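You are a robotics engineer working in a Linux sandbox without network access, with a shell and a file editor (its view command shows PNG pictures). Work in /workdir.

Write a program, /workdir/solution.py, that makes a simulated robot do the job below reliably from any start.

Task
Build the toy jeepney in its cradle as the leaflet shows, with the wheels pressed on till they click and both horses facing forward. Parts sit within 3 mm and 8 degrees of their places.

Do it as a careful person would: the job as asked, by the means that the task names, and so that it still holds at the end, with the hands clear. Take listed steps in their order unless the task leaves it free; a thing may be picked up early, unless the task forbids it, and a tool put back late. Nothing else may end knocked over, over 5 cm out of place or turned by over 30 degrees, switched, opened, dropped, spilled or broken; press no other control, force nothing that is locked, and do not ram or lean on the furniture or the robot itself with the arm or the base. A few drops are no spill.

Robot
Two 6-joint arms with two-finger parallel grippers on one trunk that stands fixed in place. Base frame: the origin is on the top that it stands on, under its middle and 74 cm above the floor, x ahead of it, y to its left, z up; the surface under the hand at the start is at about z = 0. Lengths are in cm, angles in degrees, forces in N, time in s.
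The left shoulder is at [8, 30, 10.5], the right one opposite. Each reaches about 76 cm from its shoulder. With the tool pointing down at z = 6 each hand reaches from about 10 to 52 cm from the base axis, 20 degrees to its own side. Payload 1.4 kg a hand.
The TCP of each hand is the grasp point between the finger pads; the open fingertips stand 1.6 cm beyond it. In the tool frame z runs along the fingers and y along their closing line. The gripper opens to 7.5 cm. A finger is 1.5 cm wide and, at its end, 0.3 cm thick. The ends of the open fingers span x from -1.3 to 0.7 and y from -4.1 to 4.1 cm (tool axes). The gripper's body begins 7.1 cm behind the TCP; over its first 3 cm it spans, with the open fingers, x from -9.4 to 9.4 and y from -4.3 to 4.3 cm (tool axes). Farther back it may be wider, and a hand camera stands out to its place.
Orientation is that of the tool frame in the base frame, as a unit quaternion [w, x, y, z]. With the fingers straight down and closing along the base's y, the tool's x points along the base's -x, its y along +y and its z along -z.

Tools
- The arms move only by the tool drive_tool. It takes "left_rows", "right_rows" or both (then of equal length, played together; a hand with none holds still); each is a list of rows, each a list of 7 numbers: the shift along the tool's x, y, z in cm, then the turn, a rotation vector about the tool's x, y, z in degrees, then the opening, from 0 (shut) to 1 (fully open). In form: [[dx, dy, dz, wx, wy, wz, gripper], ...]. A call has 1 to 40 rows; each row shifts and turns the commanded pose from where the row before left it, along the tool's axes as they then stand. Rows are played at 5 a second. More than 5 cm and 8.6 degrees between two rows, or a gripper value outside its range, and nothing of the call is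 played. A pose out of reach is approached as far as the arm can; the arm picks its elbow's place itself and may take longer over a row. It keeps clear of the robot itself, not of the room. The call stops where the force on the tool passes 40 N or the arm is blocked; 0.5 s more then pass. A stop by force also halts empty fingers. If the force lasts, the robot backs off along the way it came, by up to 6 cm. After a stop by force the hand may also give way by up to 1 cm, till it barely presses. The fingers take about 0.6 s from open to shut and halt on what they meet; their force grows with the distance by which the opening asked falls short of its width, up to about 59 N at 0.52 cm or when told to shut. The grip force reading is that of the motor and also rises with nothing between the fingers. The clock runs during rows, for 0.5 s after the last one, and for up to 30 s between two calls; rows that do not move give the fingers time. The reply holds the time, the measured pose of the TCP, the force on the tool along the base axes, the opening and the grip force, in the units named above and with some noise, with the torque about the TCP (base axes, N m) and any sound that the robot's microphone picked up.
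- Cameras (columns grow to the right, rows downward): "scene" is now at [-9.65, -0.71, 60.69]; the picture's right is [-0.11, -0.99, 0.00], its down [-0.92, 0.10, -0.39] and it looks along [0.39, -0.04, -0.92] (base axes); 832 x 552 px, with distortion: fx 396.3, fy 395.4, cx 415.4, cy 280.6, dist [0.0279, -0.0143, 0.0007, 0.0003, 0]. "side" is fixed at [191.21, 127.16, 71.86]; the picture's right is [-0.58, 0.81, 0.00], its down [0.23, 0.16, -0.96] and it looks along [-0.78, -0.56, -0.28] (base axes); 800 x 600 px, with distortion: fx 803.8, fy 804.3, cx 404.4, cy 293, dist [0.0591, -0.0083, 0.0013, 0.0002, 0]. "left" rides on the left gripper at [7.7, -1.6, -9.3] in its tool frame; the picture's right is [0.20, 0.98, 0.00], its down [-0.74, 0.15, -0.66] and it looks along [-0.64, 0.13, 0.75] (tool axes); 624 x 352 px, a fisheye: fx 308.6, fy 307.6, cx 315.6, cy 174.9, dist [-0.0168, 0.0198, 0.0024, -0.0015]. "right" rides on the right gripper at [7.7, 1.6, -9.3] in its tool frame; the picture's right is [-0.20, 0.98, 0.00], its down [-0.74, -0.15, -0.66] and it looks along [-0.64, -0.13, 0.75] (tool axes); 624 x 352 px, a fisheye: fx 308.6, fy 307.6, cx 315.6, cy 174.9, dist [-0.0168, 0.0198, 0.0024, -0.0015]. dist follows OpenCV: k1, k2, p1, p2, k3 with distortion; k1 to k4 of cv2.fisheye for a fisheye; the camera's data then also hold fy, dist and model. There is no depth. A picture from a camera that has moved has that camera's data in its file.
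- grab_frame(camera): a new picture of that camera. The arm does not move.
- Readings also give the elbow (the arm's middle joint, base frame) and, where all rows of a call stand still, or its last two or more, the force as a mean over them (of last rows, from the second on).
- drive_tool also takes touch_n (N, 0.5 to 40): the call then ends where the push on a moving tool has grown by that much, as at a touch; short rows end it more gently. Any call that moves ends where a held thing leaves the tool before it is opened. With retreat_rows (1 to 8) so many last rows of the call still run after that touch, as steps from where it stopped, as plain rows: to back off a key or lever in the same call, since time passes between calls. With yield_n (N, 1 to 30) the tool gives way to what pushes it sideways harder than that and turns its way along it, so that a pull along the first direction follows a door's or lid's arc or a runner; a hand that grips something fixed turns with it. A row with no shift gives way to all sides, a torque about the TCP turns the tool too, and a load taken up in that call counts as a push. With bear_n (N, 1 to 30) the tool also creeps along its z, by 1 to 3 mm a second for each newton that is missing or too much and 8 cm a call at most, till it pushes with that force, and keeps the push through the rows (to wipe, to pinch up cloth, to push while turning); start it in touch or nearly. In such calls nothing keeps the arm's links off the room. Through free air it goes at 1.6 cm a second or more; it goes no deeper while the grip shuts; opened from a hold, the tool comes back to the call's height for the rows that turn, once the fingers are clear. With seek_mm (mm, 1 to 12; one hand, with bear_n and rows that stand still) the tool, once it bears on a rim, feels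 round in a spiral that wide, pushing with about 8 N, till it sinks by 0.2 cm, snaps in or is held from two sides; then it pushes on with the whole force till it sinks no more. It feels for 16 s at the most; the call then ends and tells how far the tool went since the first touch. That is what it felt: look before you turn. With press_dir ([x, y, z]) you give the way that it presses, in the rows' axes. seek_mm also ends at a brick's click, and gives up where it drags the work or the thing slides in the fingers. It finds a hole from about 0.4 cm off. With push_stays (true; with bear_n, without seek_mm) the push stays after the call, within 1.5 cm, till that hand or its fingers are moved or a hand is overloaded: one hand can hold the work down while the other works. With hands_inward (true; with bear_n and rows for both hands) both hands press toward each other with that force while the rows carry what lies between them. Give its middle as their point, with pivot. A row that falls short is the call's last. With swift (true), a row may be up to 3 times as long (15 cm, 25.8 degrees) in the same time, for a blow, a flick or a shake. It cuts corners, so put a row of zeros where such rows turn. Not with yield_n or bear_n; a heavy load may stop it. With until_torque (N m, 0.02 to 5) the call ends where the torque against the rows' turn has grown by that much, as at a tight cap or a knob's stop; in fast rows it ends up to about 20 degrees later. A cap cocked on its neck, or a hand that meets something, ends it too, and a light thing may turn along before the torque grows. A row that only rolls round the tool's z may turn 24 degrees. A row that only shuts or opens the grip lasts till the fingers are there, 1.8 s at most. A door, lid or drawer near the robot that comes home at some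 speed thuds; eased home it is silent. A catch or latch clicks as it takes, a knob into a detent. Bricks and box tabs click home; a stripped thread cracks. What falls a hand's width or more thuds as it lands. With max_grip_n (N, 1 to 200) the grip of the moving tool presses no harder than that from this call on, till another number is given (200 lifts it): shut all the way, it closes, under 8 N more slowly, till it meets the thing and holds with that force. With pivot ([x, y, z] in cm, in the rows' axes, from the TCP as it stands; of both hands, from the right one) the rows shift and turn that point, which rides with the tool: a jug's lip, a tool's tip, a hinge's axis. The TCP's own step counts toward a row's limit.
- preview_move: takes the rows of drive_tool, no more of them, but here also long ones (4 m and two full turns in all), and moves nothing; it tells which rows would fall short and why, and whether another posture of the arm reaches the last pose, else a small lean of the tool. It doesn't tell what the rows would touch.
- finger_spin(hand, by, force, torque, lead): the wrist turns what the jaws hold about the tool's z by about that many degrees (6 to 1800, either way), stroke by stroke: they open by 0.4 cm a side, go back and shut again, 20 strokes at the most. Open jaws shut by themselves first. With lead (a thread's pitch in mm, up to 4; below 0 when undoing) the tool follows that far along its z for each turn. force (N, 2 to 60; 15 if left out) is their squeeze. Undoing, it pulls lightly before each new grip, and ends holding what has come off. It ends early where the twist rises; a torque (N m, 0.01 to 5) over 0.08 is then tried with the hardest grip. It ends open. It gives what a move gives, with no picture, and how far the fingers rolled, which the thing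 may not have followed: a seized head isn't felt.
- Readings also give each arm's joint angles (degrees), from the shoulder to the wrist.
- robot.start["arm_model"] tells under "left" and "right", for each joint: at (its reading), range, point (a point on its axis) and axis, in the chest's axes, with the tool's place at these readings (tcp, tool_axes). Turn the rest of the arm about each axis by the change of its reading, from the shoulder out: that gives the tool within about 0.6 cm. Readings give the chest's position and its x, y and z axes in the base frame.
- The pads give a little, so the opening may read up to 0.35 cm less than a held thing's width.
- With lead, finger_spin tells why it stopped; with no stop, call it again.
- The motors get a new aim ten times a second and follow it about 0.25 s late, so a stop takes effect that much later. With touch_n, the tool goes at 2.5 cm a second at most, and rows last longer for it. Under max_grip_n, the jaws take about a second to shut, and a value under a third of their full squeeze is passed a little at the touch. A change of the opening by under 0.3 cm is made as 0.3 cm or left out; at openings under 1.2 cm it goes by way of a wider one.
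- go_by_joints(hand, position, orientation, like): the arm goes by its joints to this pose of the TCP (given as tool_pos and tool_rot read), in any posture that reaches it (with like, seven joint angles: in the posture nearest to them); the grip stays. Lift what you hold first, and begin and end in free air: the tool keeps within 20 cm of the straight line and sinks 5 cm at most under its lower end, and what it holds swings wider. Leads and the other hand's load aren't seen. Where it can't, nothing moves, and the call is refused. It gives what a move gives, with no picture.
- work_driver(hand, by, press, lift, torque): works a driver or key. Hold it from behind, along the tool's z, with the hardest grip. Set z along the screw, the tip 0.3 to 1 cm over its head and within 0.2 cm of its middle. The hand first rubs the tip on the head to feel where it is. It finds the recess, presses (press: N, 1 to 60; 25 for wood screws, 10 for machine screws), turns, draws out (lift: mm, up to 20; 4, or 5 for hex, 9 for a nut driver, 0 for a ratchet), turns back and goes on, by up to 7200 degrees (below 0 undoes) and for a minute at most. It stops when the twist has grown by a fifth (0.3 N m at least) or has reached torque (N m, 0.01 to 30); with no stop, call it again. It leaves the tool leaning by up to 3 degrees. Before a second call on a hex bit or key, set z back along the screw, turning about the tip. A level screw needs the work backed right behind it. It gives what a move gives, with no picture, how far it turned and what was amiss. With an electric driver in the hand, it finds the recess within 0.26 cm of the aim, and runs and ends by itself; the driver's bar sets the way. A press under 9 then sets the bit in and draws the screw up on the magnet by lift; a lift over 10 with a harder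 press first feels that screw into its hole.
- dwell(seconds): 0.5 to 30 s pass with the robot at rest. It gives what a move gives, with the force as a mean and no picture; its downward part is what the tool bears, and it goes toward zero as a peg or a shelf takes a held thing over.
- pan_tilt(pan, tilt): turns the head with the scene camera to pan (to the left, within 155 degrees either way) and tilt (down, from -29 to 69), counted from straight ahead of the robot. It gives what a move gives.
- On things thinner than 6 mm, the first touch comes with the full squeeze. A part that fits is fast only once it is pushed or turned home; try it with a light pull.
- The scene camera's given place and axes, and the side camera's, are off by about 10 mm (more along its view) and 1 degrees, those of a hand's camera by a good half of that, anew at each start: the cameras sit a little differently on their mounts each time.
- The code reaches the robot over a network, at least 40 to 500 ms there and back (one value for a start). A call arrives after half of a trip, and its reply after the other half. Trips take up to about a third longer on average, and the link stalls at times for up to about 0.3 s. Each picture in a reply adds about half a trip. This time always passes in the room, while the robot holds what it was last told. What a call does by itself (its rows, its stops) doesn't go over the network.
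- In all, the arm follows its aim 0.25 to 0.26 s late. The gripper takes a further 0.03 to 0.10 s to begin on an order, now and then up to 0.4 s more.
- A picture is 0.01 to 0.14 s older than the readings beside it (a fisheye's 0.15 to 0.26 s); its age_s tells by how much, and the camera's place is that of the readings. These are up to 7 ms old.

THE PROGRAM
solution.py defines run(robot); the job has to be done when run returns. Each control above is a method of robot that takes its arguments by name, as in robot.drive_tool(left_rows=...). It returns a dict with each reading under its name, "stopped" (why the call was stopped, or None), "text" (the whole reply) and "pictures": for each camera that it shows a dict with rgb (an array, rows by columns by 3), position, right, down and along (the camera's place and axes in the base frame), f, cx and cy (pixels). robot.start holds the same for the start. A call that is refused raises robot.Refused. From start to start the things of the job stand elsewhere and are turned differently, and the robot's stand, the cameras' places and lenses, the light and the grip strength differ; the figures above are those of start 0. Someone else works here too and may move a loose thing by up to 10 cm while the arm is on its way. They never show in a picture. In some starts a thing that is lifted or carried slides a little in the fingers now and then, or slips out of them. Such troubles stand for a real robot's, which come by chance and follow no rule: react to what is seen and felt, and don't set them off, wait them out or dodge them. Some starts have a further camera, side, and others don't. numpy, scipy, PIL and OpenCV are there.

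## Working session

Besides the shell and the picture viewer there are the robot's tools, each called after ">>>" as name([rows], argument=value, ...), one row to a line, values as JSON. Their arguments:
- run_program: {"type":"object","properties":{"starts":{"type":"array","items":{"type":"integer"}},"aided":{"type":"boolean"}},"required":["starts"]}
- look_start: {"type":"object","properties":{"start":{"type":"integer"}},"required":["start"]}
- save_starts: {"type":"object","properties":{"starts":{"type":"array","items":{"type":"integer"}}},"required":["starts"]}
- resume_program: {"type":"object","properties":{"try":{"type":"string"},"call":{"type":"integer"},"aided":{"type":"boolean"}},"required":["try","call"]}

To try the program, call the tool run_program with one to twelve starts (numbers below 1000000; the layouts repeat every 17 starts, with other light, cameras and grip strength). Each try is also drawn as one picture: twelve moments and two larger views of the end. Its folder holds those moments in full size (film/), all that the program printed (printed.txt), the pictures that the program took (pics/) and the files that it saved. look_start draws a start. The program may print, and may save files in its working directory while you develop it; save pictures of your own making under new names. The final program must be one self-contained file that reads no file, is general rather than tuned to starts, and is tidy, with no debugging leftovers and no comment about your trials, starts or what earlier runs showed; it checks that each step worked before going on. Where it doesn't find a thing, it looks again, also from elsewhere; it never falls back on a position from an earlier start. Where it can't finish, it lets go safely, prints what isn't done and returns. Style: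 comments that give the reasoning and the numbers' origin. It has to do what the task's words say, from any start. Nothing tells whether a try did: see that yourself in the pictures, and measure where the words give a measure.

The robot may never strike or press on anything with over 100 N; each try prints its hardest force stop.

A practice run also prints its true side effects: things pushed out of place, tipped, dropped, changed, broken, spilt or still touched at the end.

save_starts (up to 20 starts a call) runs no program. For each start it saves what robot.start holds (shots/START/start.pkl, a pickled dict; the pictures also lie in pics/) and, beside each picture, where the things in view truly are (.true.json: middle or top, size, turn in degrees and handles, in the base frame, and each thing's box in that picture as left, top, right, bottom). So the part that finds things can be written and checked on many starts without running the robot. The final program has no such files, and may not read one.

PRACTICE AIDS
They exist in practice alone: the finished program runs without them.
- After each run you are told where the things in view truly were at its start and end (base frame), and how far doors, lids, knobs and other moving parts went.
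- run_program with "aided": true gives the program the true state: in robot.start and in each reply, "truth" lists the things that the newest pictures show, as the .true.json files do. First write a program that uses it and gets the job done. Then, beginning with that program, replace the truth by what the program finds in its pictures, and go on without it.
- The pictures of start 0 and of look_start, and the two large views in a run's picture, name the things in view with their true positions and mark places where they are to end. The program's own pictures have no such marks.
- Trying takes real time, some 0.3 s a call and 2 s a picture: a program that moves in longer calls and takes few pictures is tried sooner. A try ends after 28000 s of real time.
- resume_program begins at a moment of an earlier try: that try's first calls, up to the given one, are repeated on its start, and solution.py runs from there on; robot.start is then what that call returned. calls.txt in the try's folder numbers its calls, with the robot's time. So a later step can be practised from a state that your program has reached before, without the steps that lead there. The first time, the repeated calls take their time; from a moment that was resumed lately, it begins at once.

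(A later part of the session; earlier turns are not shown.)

```bash
cd /workdir; ls; wc -l src/*
```

```text
__pycache__
build.py
cal1.pkl
cal1.py
cal2.py
cal3.pkl
cal3.py
crop.py
dev.py
devrun.py
ds.py
ds011.pkl
ds012.pkl
e1.py
e2.py
e3.py
e4.py
ed.py
endpose.py
ev.sh
fake.py
far.py
fr.pkl
fr2.pkl
gen1.py
gen2.py
hops.py
ins.py
kerr.py
kin.py
lay.py
leaf.py
lk.sh
load.py
mj.py
mkds.py
mksv.py
mont.py
o1.txt
o2.txt
ons.sh
ov.py
par.pkl
path1.pkl
path2.pkl
pecks.py
pics
plot.py
pm.py
posts.pkl
rec.py
rect.py
runs
seg.sh
shots
sol_main.py
solution.py
src
src_011
src_012
src_013
src_014
src_015
start0
sv
t1.py
t10.py
t11.py
t12.py
t13.py
t14.py
t15.py
t16.py
t2.py
t20.py
t21.py
t22.py
t23.py
t24.py
t25.py
t26.py
t27.py
t3.py
t30.py
t31.py
t32.py
t33.py
t34.py
t35.py
t36.py
t37.py
t38.py
t39.py
t4.py
t40.py
t41.py
t42.py
t43.py
t44.py
t45.py
t46.py
t47.py
t48.py
t49.py
t5.py
t50.py
t51.py
t52.py
t53.py
t54.py
t55.py
t56.py
t57.py
t58.py
t59.py
t6.py
t60.py
t61.py
t62.py
t63.py
t64.py
t65.py
t66.py
t67.py
t68.py
t69.py
t7.py
t70.py
t71.py
t72.py
t73.py
t74.py
t8.py
t9.py
texts.py
tr.py
v
vis0.py
wb.pkl
wheels.pkl
zm.py
   178 src/a_geom.py
   139 src/b_kit.py
   275 src/c_vision.py
    75 src/d_arm.py
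   184 src/e_belief.py
   210 src/f_world.py
   142 src/g_plan.py
   168 src/h_arm.py
   123 src/i_grips.py
   260 src/j_planner.py
   238 src/k_scout.py
   132 src/m_seat.py
   428 src/n_builder.py
  2552 total
```

```bash
cd /workdir; cat src/n_builder.py
```

```text
# ----------------------------------------------------------------------------------------------
# The work.
# ----------------------------------------------------------------------------------------------
JUST_GRIPPED = spread((0.06, 0.03, 0.05), (0.7, 1.5, 0.7))
CARRIED = spread((0.05, 0.005, 0.04), (0.1, 1, 0.1))
TOUCHED = spread((0.06, 0.06, 0), (0, 0, 0.4))      # the play of the chassis in its cradle
PECKS = 15          # a part mostly goes in at the first or second
JEEPNEY_BODY = Shape([box(-5.7, 12.3, -4.3, 4.3, 4, 12.1, ANY), box(-4.2, 8.6, -2.6, 2.6, 12, 14, ANY)])
BOARD_SLIDE = 3.5   # cm; well within the 5 cm that count as out of place
EASY_REACH = 62     # cm from an arm's foot; a grip reaches 68 cm at most, and then only at a slant


def foot_of(part):
    """Half the length and width of a part's underside."""
    return np.abs(part.shape.solids[0][0][:, :2]).max(0)


def as_left(part):
    """The doubt about a part that has been let go of: it may lean, or rest on a rim with one end."""
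    return spread((0.15, 0.15, 0.22), (*np.minimum(0.25 / foot_of(part)[::-1] / DEG, 3.5), 1.5))


class Builder(Scout):
    def __init__(self, robot):
        super().__init__(robot)
        self.seats, self.built = dict(self.steps()), set()
        self.failed, self.dragged, self.drawn, self.nudged = [], collections.defaultdict(list), False, False

    # ---- Taking a part ----

    def sight(self, arm, part):
        """Makes sure that the part, and the board that it may be in, are where they were."""
        before, found = part.pose, self.look(arm, part)
        for thing in part.chain:
            if found[thing] is False and thing is not self.chassis:
                thing.lost = True
                raise Setback(f"the {thing.kind} is not where it was")
        if np.linalg.norm(untwist(inv(before) @ part.pose) / spread(2.5, 25)) > 1:
            raise Setback(f"the {part.kind} has been moved")

    def approach(self, arm, part, aim, opening):
        """Goes to the pose aim(), which follows the part. A part that may have been moved or is
        known only roughly is first looked at from higher up."""
        doubt = np.trace(self.world.belief.doubt(self.world.belief.between(arm.hand, part)[1])[:3, :3])
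        if part.holder is None or doubt > 0.4 ** 2:
            for higher in (shift(5 * UP) @ aim(), shift(2 * UP) @ aim() @ shift(0, 0, -5)):
                q, room = arm.hand.posture(higher)
                if room > 0 and Space(self.world, arm.hand, max(opening, 4)).clearance(q)[0] > 1:
                    arm.travel(q, max(opening, 4))
                    self.sight(arm, part)
                    break
        q, room = arm.hand.posture(aim())
        if room < -1 * DEG:
            raise Setback("out of reach")
        arm.travel(q, opening)
        self.sight(arm, part)

    def grip(self, move):
        arm, part, opening = self.use(move.hand), move.part, move.opening

        def aim(back=0):
            return part.pose @ move.grip @ move.skew @ shift(0, 0, -back)
        self.approach(arm, part, lambda: arm.stood_off(aim()), opening)
        arm.settle(arm.stood_off(aim()), 0.6)
        arm.glide(aim(STAND_OFF / 2))
        self.sight(arm, part)
        arm.settle(aim(STAND_OFF / 2), 0.3)
        if arm.glide(aim(), 0.7) or arm.miss(aim()) > 0.8:
            arm.glide(arm.stood_off(aim()))
            raise Setback(f"something is in the way of the {part.kind}")
        arm.open_to(0)
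        trace("gripped", self, arm, move)
        # The pads give a little. A horse that is taken lengthwise may be met at its tail or its rump.
        if abs(arm.width - move.width + 0.1) > (0.6 if part.kind == "horse" and move.width > 1 else 0.4):
            arm.let_go(opening)
            part.loosen(NUDGED[0])
            part.lost = not self.look(arm, part)[part]
            raise Setback(f"the fingers did not close on the {part.kind}")
        arm.held_width = arm.width
        askew = spread((0.15, 0, 0.15), (0, 4, 0)) * np.linalg.norm(rotvec(move.skew[:3, :3])) / (15 * DEG)
        part.gripped_by(arm.hand, move.grip, JUST_GRIPPED + askew)
        if np.linalg.norm(arm.force) > 9:
            arm.relax()

    def pick(self, move):
        arm, part, holder = self.arms[move.hand], move.part, move.part.holder
        self.grip(move)
        if part.kind == "windscreen" and holder is self.boards[1] and not self.drawn:
            self.drawn = self.draw_board(arm, holder)
        arm.glide(shift(LIFT) @ arm.hand.pose, 0.5)
        self.look(arm, part)

    def draw_board(self, arm, board):
        """The horse at the far end of the left board may be within reach only of a skewed grip. If so,
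        the board is slid nearer by the windscreen, which is gripped but still in its slot."""
        world, start, middle, horse = self.world, board.local, board.pose[:3, 3], self.stock[1][3]
        space, way = Space(world, arm.hand, arm.width, [arm.load, board]), unit((arm.hand.links.foot - middle) * (1, 1, 0))

        def slide(share, veer, yaw):
            return shift(middle + share * BOARD_SLIDE * rot(veer * DEG * UP) @ way) @ flat(0, 0, share * yaw * DEG) @ shift(-middle)

        def is_free(*how):
            path = np.array([slide(share, *how) for share in (0.4, 0.7, 1)])
            q, room = arm.hand.postures(np.array([*path, shift(LIFT) @ path[-1]]) @ arm.hand.pose)
            skin = np.vstack([apply(T @ start, board.shape.skin) for T in path])
            return room.min() > 2 * DEG and space.clearance(q).min() > 0.3 and gaps(skin, np.zeros(len(skin)), space.bodies).min() > 0.8

        def cost_of_horse(T):
            board.local = T @ start
            cost, board.local = Planner(world, horse, [arm.load]).take.min(), start
            return min(cost, 20)
        as_it_is = cost_of_horse(np.eye(4)) if horse.known and horse.holder is board else 0
        options = [(cost_of_horse(slide(1, *how)), how) for how in itertools.product((0, -25, -50, 25), (0, -10, 10))
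                   if as_it_is > 2.3 and is_free(*how)]
        trace("board", as_it_is, np.array([(cost, *how) for cost, how in sorted(options)[:3]]))
        if not options or min(options)[0] > as_it_is - 0.5:
            return False
        before = arm.hand.pose
        arm.glide(slide(1, *min(options)[1]) @ before, 0.4)
        moved_by = arm.hand.pose @ inv(before)
        board.local = flat(*apply(moved_by, middle)[:2], yaw_of(moved_by)) @ shift(-middle * (1, 1, 0)) @ start
        board.loosen(spread((0.35, 0.35, 0), (0, 0, 2.5)))      # the slot has play
        return True

    def drag(self, part):
        """Draws a far part nearer, pressing on its edge with about 5 N, or first clears the way for
        that. False if there is no call for it, or no means."""
        place, skin = part.pose[:3, 3], apply(part.pose, part.shape.skin)
        hand = min(self.arms, key=lambda hand: np.linalg.norm(hand.links.foot - place))
        if part.holder is not None or np.linalg.norm(hand.links.foot - place) < EASY_REACH or len(self.dragged[part]) > 5:
            return False
        gain, touch, pull = plan_drag(self.world, hand, part, self.dragged[part])
        way = unit(hand.links.foot - place)
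        blockers = [thing for cm in range(2, 8) for thing in self.waiting(part)
                    if gaps(skin + cm * way, np.zeros(len(skin)), [(thing.shape, thing.pose)]).min() < 0.8]
        if gain < 3.5 and blockers and (self.clear_away(blockers[0], [place, place + 6 * way]) or self.drag(blockers[0])):
            return True
        if not gain:
            return False
        arm = self.use(hand)
        self.dragged[part].append(touch[:3, 3])
        trace("drag", gain, (part.pose @ touch)[:3, 3], pull, untwist(touch))
        self.approach(arm, part, lambda: shift(2.5 * UP + 1.5 * unit(pull)) @ part.pose @ touch, 0)
        arm.glide(shift(0.8 * UP) @ part.pose @ touch)
        self.sight(arm, part)
        arm.settle(shift(0.6 * UP) @ part.pose @ touch, 0.2)
        down = arm.line_to(part.pose @ touch, 0.4)
        along = arm.line_to(shift(pull) @ part.pose @ touch, 0.6, down[-1])
        up = arm.line_to(shift(pull + 3 * UP) @ part.pose @ touch, 1.0, along[-1])
        arm.play(down + [arm.leading(T, -5 * UP) for T in down[-1:] * 3 + along] + up)
        part.local, part.lost = shift(pull) @ part.local, True
        return True

    # ---- Setting it down ----

    def turned_to_suit(self, arm, seat):
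        """The seat, with the held part turned the way that suits the hand best; None if none does."""
        part = arm.load
        turns = same_looking_turns(part.kind)
        cost = pose_costs(Space(self.world, arm.hand, OPEN, [part], other_parked=True),
                          seat_pose(seat) @ turns @ inv(part.local), arm.width + SPARE_TO_LEAVE, way_out_of(seat))
        return seat._replace(local=seat.local @ turns[cost.argmin()]) if np.isfinite(cost.min()) else None

    def place(self, arm, seat):
        """Brings the held part into the seat, looking and feeling; it is still held at the end."""
        part, seating = arm.load, Seating(arm, seat)
        watch = [part] + [seat.holder] * (seat.holder is not None)
        q, room = arm.hand.postures(np.array([shift(up * UP) @ seating.aim(gap)
                                              for gap, up in ((seating.above + 0.7, 0.8), (1.5, 3), (1.5, 0))]))
        arm.travel(q[np.argmax(np.minimum(Space(self.world, arm.hand, arm.width).clearance(q), 0.4) - (room < 0))])
        part.loosen(CARRIED)
        self.look(arm, *watch)
        arm.glide(seating.aim(seating.above), 0.6)
        if seat.holder is None:
            seating.lower(-0.8)     # till it meets the table, whose height is known less well than a seat's
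            return
        for _ in range(PECKS // 3):
            self.look(arm, *watch)
            seating.hover()
            if any(seating.peck() for _ in range(3)):
                return
            arm.play(seating.lifted())
            part.loosen(CARRIED)
            seat.holder.loosen(TOUCHED)
        raise Misfit(f"the {part.kind} does not go into its place")

    def release(self, arm, seat):
        """Lets go, draws back, and tells whether the part sits in its seat."""
        part, clicked = arm.load, abs(way_out_of(seat) @ UP) < 0.5
        if seat.holder is None:
            part.hand_to(None, spread((0.1, 0.1, 0.15), 2))
        else:
            part.put(seat.holder, seat.local, IN_SLOT if clicked else as_left(part))
            seat.holder.loosen(TOUCHED)
        arm.let_go(arm.width + SPARE_TO_LEAVE + 0.1)
        if clicked:
            self.look(arm)
            return True
        return self.sits(part, seat, arm.shoot())

    def sits(self, part, seat, shot):
        """Whether the part stands in its seat. If this picture leaves a doubt, more are taken, of its
        broad side. The roof's place along the body shows only from there."""
        eyes, seen = [], False
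        for k in range(3):
            seen |= bool(self.study(shot, part)[part])
            trace("left", self, part, seat)
            if seen and (seat.holder is None or ((k or part is not self.roof) and self.gauge(part, seat, 1.5 * (k < 2)))):
                return True
            if k < 2:
                eyes.append(shot.hand.camera.pose[:3, 3])
                shot = self.view(apply(part.pose, part.shape.centre), [part], eyes, part.pose[:3, foot_of(part).argmin()])
        part.lost = not seen
        return False

    def gauge(self, part, seat, sigmas):
        """Whether the part is upright with all its foot down, by so many sigmas; a corner on a rim
        would be 0.74 cm up. Slots keep most parts within the tolerance. Nothing does so for the roof,
        and it carries the sign, so it has to be nearer."""
        T, rows = self.world.belief.between(seat.holder, part)
        home = max(seat.local @ same_looking_turns(part.kind), key=lambda X: np.sum(X[:3, :3] * T[:3, :3]))
        step, aside = untwist(inv(home) @ T), (apply(inv(home) @ T, part.shape.centre) - part.shape.centre)[:2]
        corners = [(*foot_of(part) * signs, 0) for signs in itertools.product(SIDES, SIDES)]
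        gauges = np.vstack([np.c_[np.tile(UP, (4, 1)), np.cross(corners, UP)] / 0.37, np.eye(6)[3:] / (7 * DEG)])
        doubt = np.sqrt(self.world.belief.doubt(gauges @ rows).diagonal())
        off_place = np.linalg.norm(aside / (0.14, 0.19)) if part is self.roof else np.abs(aside).max() / 0.27
        trace("corners", gauges @ step, "|", doubt, "|", aside)
        if max(off_place, *np.abs(gauges @ step) + sigmas * doubt) > 1:
            return False
        part.put(seat.holder, home @ flat(step[0], step[1], step[5]), IN_SLOT)
        return True

    # ---- The steps ----

    def carry_out(self, move):
        """Makes a move; gives the seat in which the part then sits."""
        trace("move", self, move)
        arm, part, seat = self.arms[move.hand], move.part, move.seat
        self.failed.append(move)        # until it has worked
        # The panels lean freely, so the roof can slip aside with them. They would fall over if it
        # were lifted off; so the first try is to draw it back as it lies.
        self.nudged = not self.nudged and part is self.roof and part.holder is seat.holder is self.chassis and \
            np.abs(untwist(inv(seat.local) @ part.local)[2:] / spread(0.2, (3, 1.2, 5))[2:]).max() < 1
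        if self.nudged:
            self.grip(move)
            self.look(arm, part, seat.holder)
            seating = Seating(arm, seat)
            seating.centre(seating.aim(seating.short + 0.05))
        else:
            if arm.load is not part:
                self.pick(move)
            seat = self.turned_to_suit(arm, seat)
            if seat is None:
                raise Setback(f"the {part.kind} sits in the fingers otherwise than planned")
            self.place(arm, seat)
        if not self.release(arm, seat):
            raise Setback(f"the {part.kind} does not sit right")
        self.failed.pop()
        return move.seat

    def waiting(self, besides):
        """The parts that are not yet built in."""
        return [thing for thing in self.world.things if thing.known and thing.kind in FACES and thing is not besides
                and thing.holder in (None, *self.boards.values())]

    def clear_away(self, part, places):
        """Makes a move that takes the part away from these places, or else gives False."""
        move = Planner(self.world, part, keep_off=places, failed=self.failed).to_stop()
        if np.isfinite(move.cost):
            self.carry_out(move)
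        return np.isfinite(move.cost)

    def fetch_early(self, part):
        """The jeepney's body will be in the way of a hand that reaches low over it. A part that
        would then be hard to take is moved now to where it won't be."""
        for _ in range(3):
            with contextlib.suppress(Setback):
                self.take_stock(part.chain)
                now = Planner(self.world, part, failed=self.failed)
                with self.world.fence([(JEEPNEY_BODY, self.chassis.pose)]):
                    later = Planner(self.world, part)
                    trace("early", part.kind, now.take.min(), later.take.min())
                    if later.take.min() < max(2.3, now.take.min() + 1):
                        return
                    later.take, later.skew, later.opening = now.take, now.skew, now.opening
                    move = later.to_stop()
                if np.isfinite(move.cost):
                    self.carry_out(move)
                return

    def in_the_way(self, part, seat):
        """The waiting part, nearest first, without which this one could be taken and set in place."""
        places = np.array([part.pose[:3, 3], seat_pose(seat)[:3, 3]])

        def distance(thing):
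            return cKDTree(apply(thing.pose, thing.shape.skin)).query(places)[0].min()
        near = sorted((thing for thing in self.waiting(part) if distance(thing) < 16), key=distance)

        def possible(without):
            planner = Planner(self.world, part, without)
            return np.isfinite(planner.take.min() + planner.leaves(seat).min())
        if near and not possible(()) and possible(near):
            return next((thing for thing in near if possible([thing])), near[0])
        return None

    def take_stock(self, needed):
        for thing in self.world.things:
            if not thing.known and all(link.known for link in thing.chain[:-1]):
                if thing in needed or thing not in self.missing:
                    self.search(thing)
                if thing in needed and not thing.known:
                    raise Impasse(f"the {thing.kind} was not found")

    def advance(self, part, seat):
        """Does the next thing that brings the part nearer to its seat. True once it sits there."""
        held = next((arm.load for arm in self.arms.values() if arm.load), None)
        if held is None:
            self.take_stock(part.chain + seat.holder.chain)
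        places = [seat_pose(seat)[:3, 3], part.pose[:3, 3]]
        covers = [thing for thing in (self.sign, self.roof) if part.kind in ("panel", "windscreen")
                  and self.chassis in thing.chain[:-1]]
        if held in (None, part) and not covers:
            planner = Planner(self.world, part, failed=self.failed)
            if planner.take.min() > 6 and self.drag(part):
                return False
            move = planner.next_move(seat)
            if np.isfinite(move.cost):
                return self.carry_out(move) is seat
        other = held or next(iter(covers), None) or self.in_the_way(part, seat)
        self.built.discard(other)
        if not (other and (self.clear_away(other, places) or self.drag(other))):
            part.lost = held is None
            raise Impasse(f"there is no way to bring the {part.kind} to its place")
        return False

    def mount(self, part):
        """Gives up after many tries, or when no plan is found thrice, with a fresh look in between."""
        reason, impasses = "it took too many moves", 0
        if part is self.roof and part.holder is not self.chassis:
            self.make_good(self.neighbours(part))       # while they can still be got at
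        for _ in range(18):
            try:
                if self.advance(part, self.seats[part]):
                    self.built.add(part)
                    return
            except Setback as setback:
                reason = str(setback)
                trace("SETBACK", reason)
                impasses += isinstance(setback, Impasse)
                if impasses == 3:
                    break
                if isinstance(setback, Misfit):
                    self.make_good(self.neighbours(part))
        raise Setback(reason)

    def neighbours(self, part):
        """The parts built in next to this one's seat. Wheels can't shift once they have clicked."""
        skin = apply(seat_pose(self.seats[part]), part.shape.skin)
        return [other for other, seat in self.seats.items() if other in self.built and other.kind != "wheel"
                and gaps(skin, np.zeros(len(skin)), [(other.shape, seat_pose(seat))]).min() < 0.7]

    def still_sits(self, part):
        seat = self.seats[part]
        if part in self.built and part.known:
            part.loosen(as_left(part))
            for _ in range(3):
                with contextlib.suppress(Setback):
                    return self.sits(part, seat, self.view(apply(part.pose, part.shape.centre), [part]))
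        return False

    def make_good(self, parts):
        """Looks at these parts again, and sets right what later steps have disturbed, until all pass."""
        for _ in range(8):
            for part in self.built.intersection(parts):     # lest they mislead as landmarks
                part.loosen(as_left(part))
            wrong = next((part for part in parts if not self.still_sits(part)), None)
            if wrong is None:
                return
            trace("WRONG", wrong.kind)
            self.built.discard(wrong)
            self.mount(wrong)
        raise Setback("the parts keep getting disturbed")

    def clear_hands(self):
        """Sets down what is still held, and parks the arms."""
        for arm, _ in itertools.product(self.arms.values(), range(3)):
            with contextlib.suppress(Setback):
                if arm.load:
                    self.clear_away(arm.load, [])
                if np.abs(arm.q - arm.hand.parking).max() > 0.1:
                    arm.travel(arm.hand.parking)

    def steps(self):
        """The leaflet's steps: each part with its seat."""
        def on(holder, x, y, z):
            return Seat(holder, shift(x, y, z), LIFT)
        chassis, stock = self.chassis, self.stock
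        steps = [(stock[side][k], Seat(chassis, flat(x, side * 5.05, (1 - side) * np.pi / 2, AXLE_Z), np.array([0, side * 1.5, 0])))
                 for side in (1, -1) for k, x in enumerate(AXLES_X)]
        steps += [(bench, on(chassis, 5.7, side * 1.95, DECK)) for bench, side in zip(self.benches, SIDES)]
        steps += [(stock[1][4], on(chassis, -4.39, 0, DECK)), (self.bonnet, on(chassis, -8.76, 0, DECK))]
        steps += [(stock[side][2], on(chassis, 4.19, side * 3.55, DECK)) for side in SIDES]
        steps += [(self.roof, on(chassis, 3.3, 0, 10.41)), (self.sign, on(self.roof, -7.08, 0, 1.16))]
        return steps + [(stock[side][3], on(self.bonnet, -1.79, side * 1.6, 3.31)) for side in SIDES]


def run(robot):
    builder = Builder(robot)
    parts = list(builder.seats)
    builder.survey()
    try:
        for part in parts:
            trace("step", builder, parts.index(part))
            if part is parts[8]:        # the first panel
                for small in parts[-3:]:
                    builder.fetch_early(small)
            builder.mount(part)
        # All but wheels and benches stand loosely where the hand has gone on working. The roof is
        # checked first: if it is set right, the walls under it mostly are too.
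        trace("step", builder, 14)
        builder.make_good(sorted(parts[6:], key=lambda part: part is not builder.roof))
        print("The jeepney is built.")
    except Setback as setback:
        left = ", ".join(part.kind for part in parts if part not in builder.built)
        print(f"Stopped, as {setback}. Not in place: {left or 'none, but the last check was not finished'}.")
    builder.clear_hands()
```

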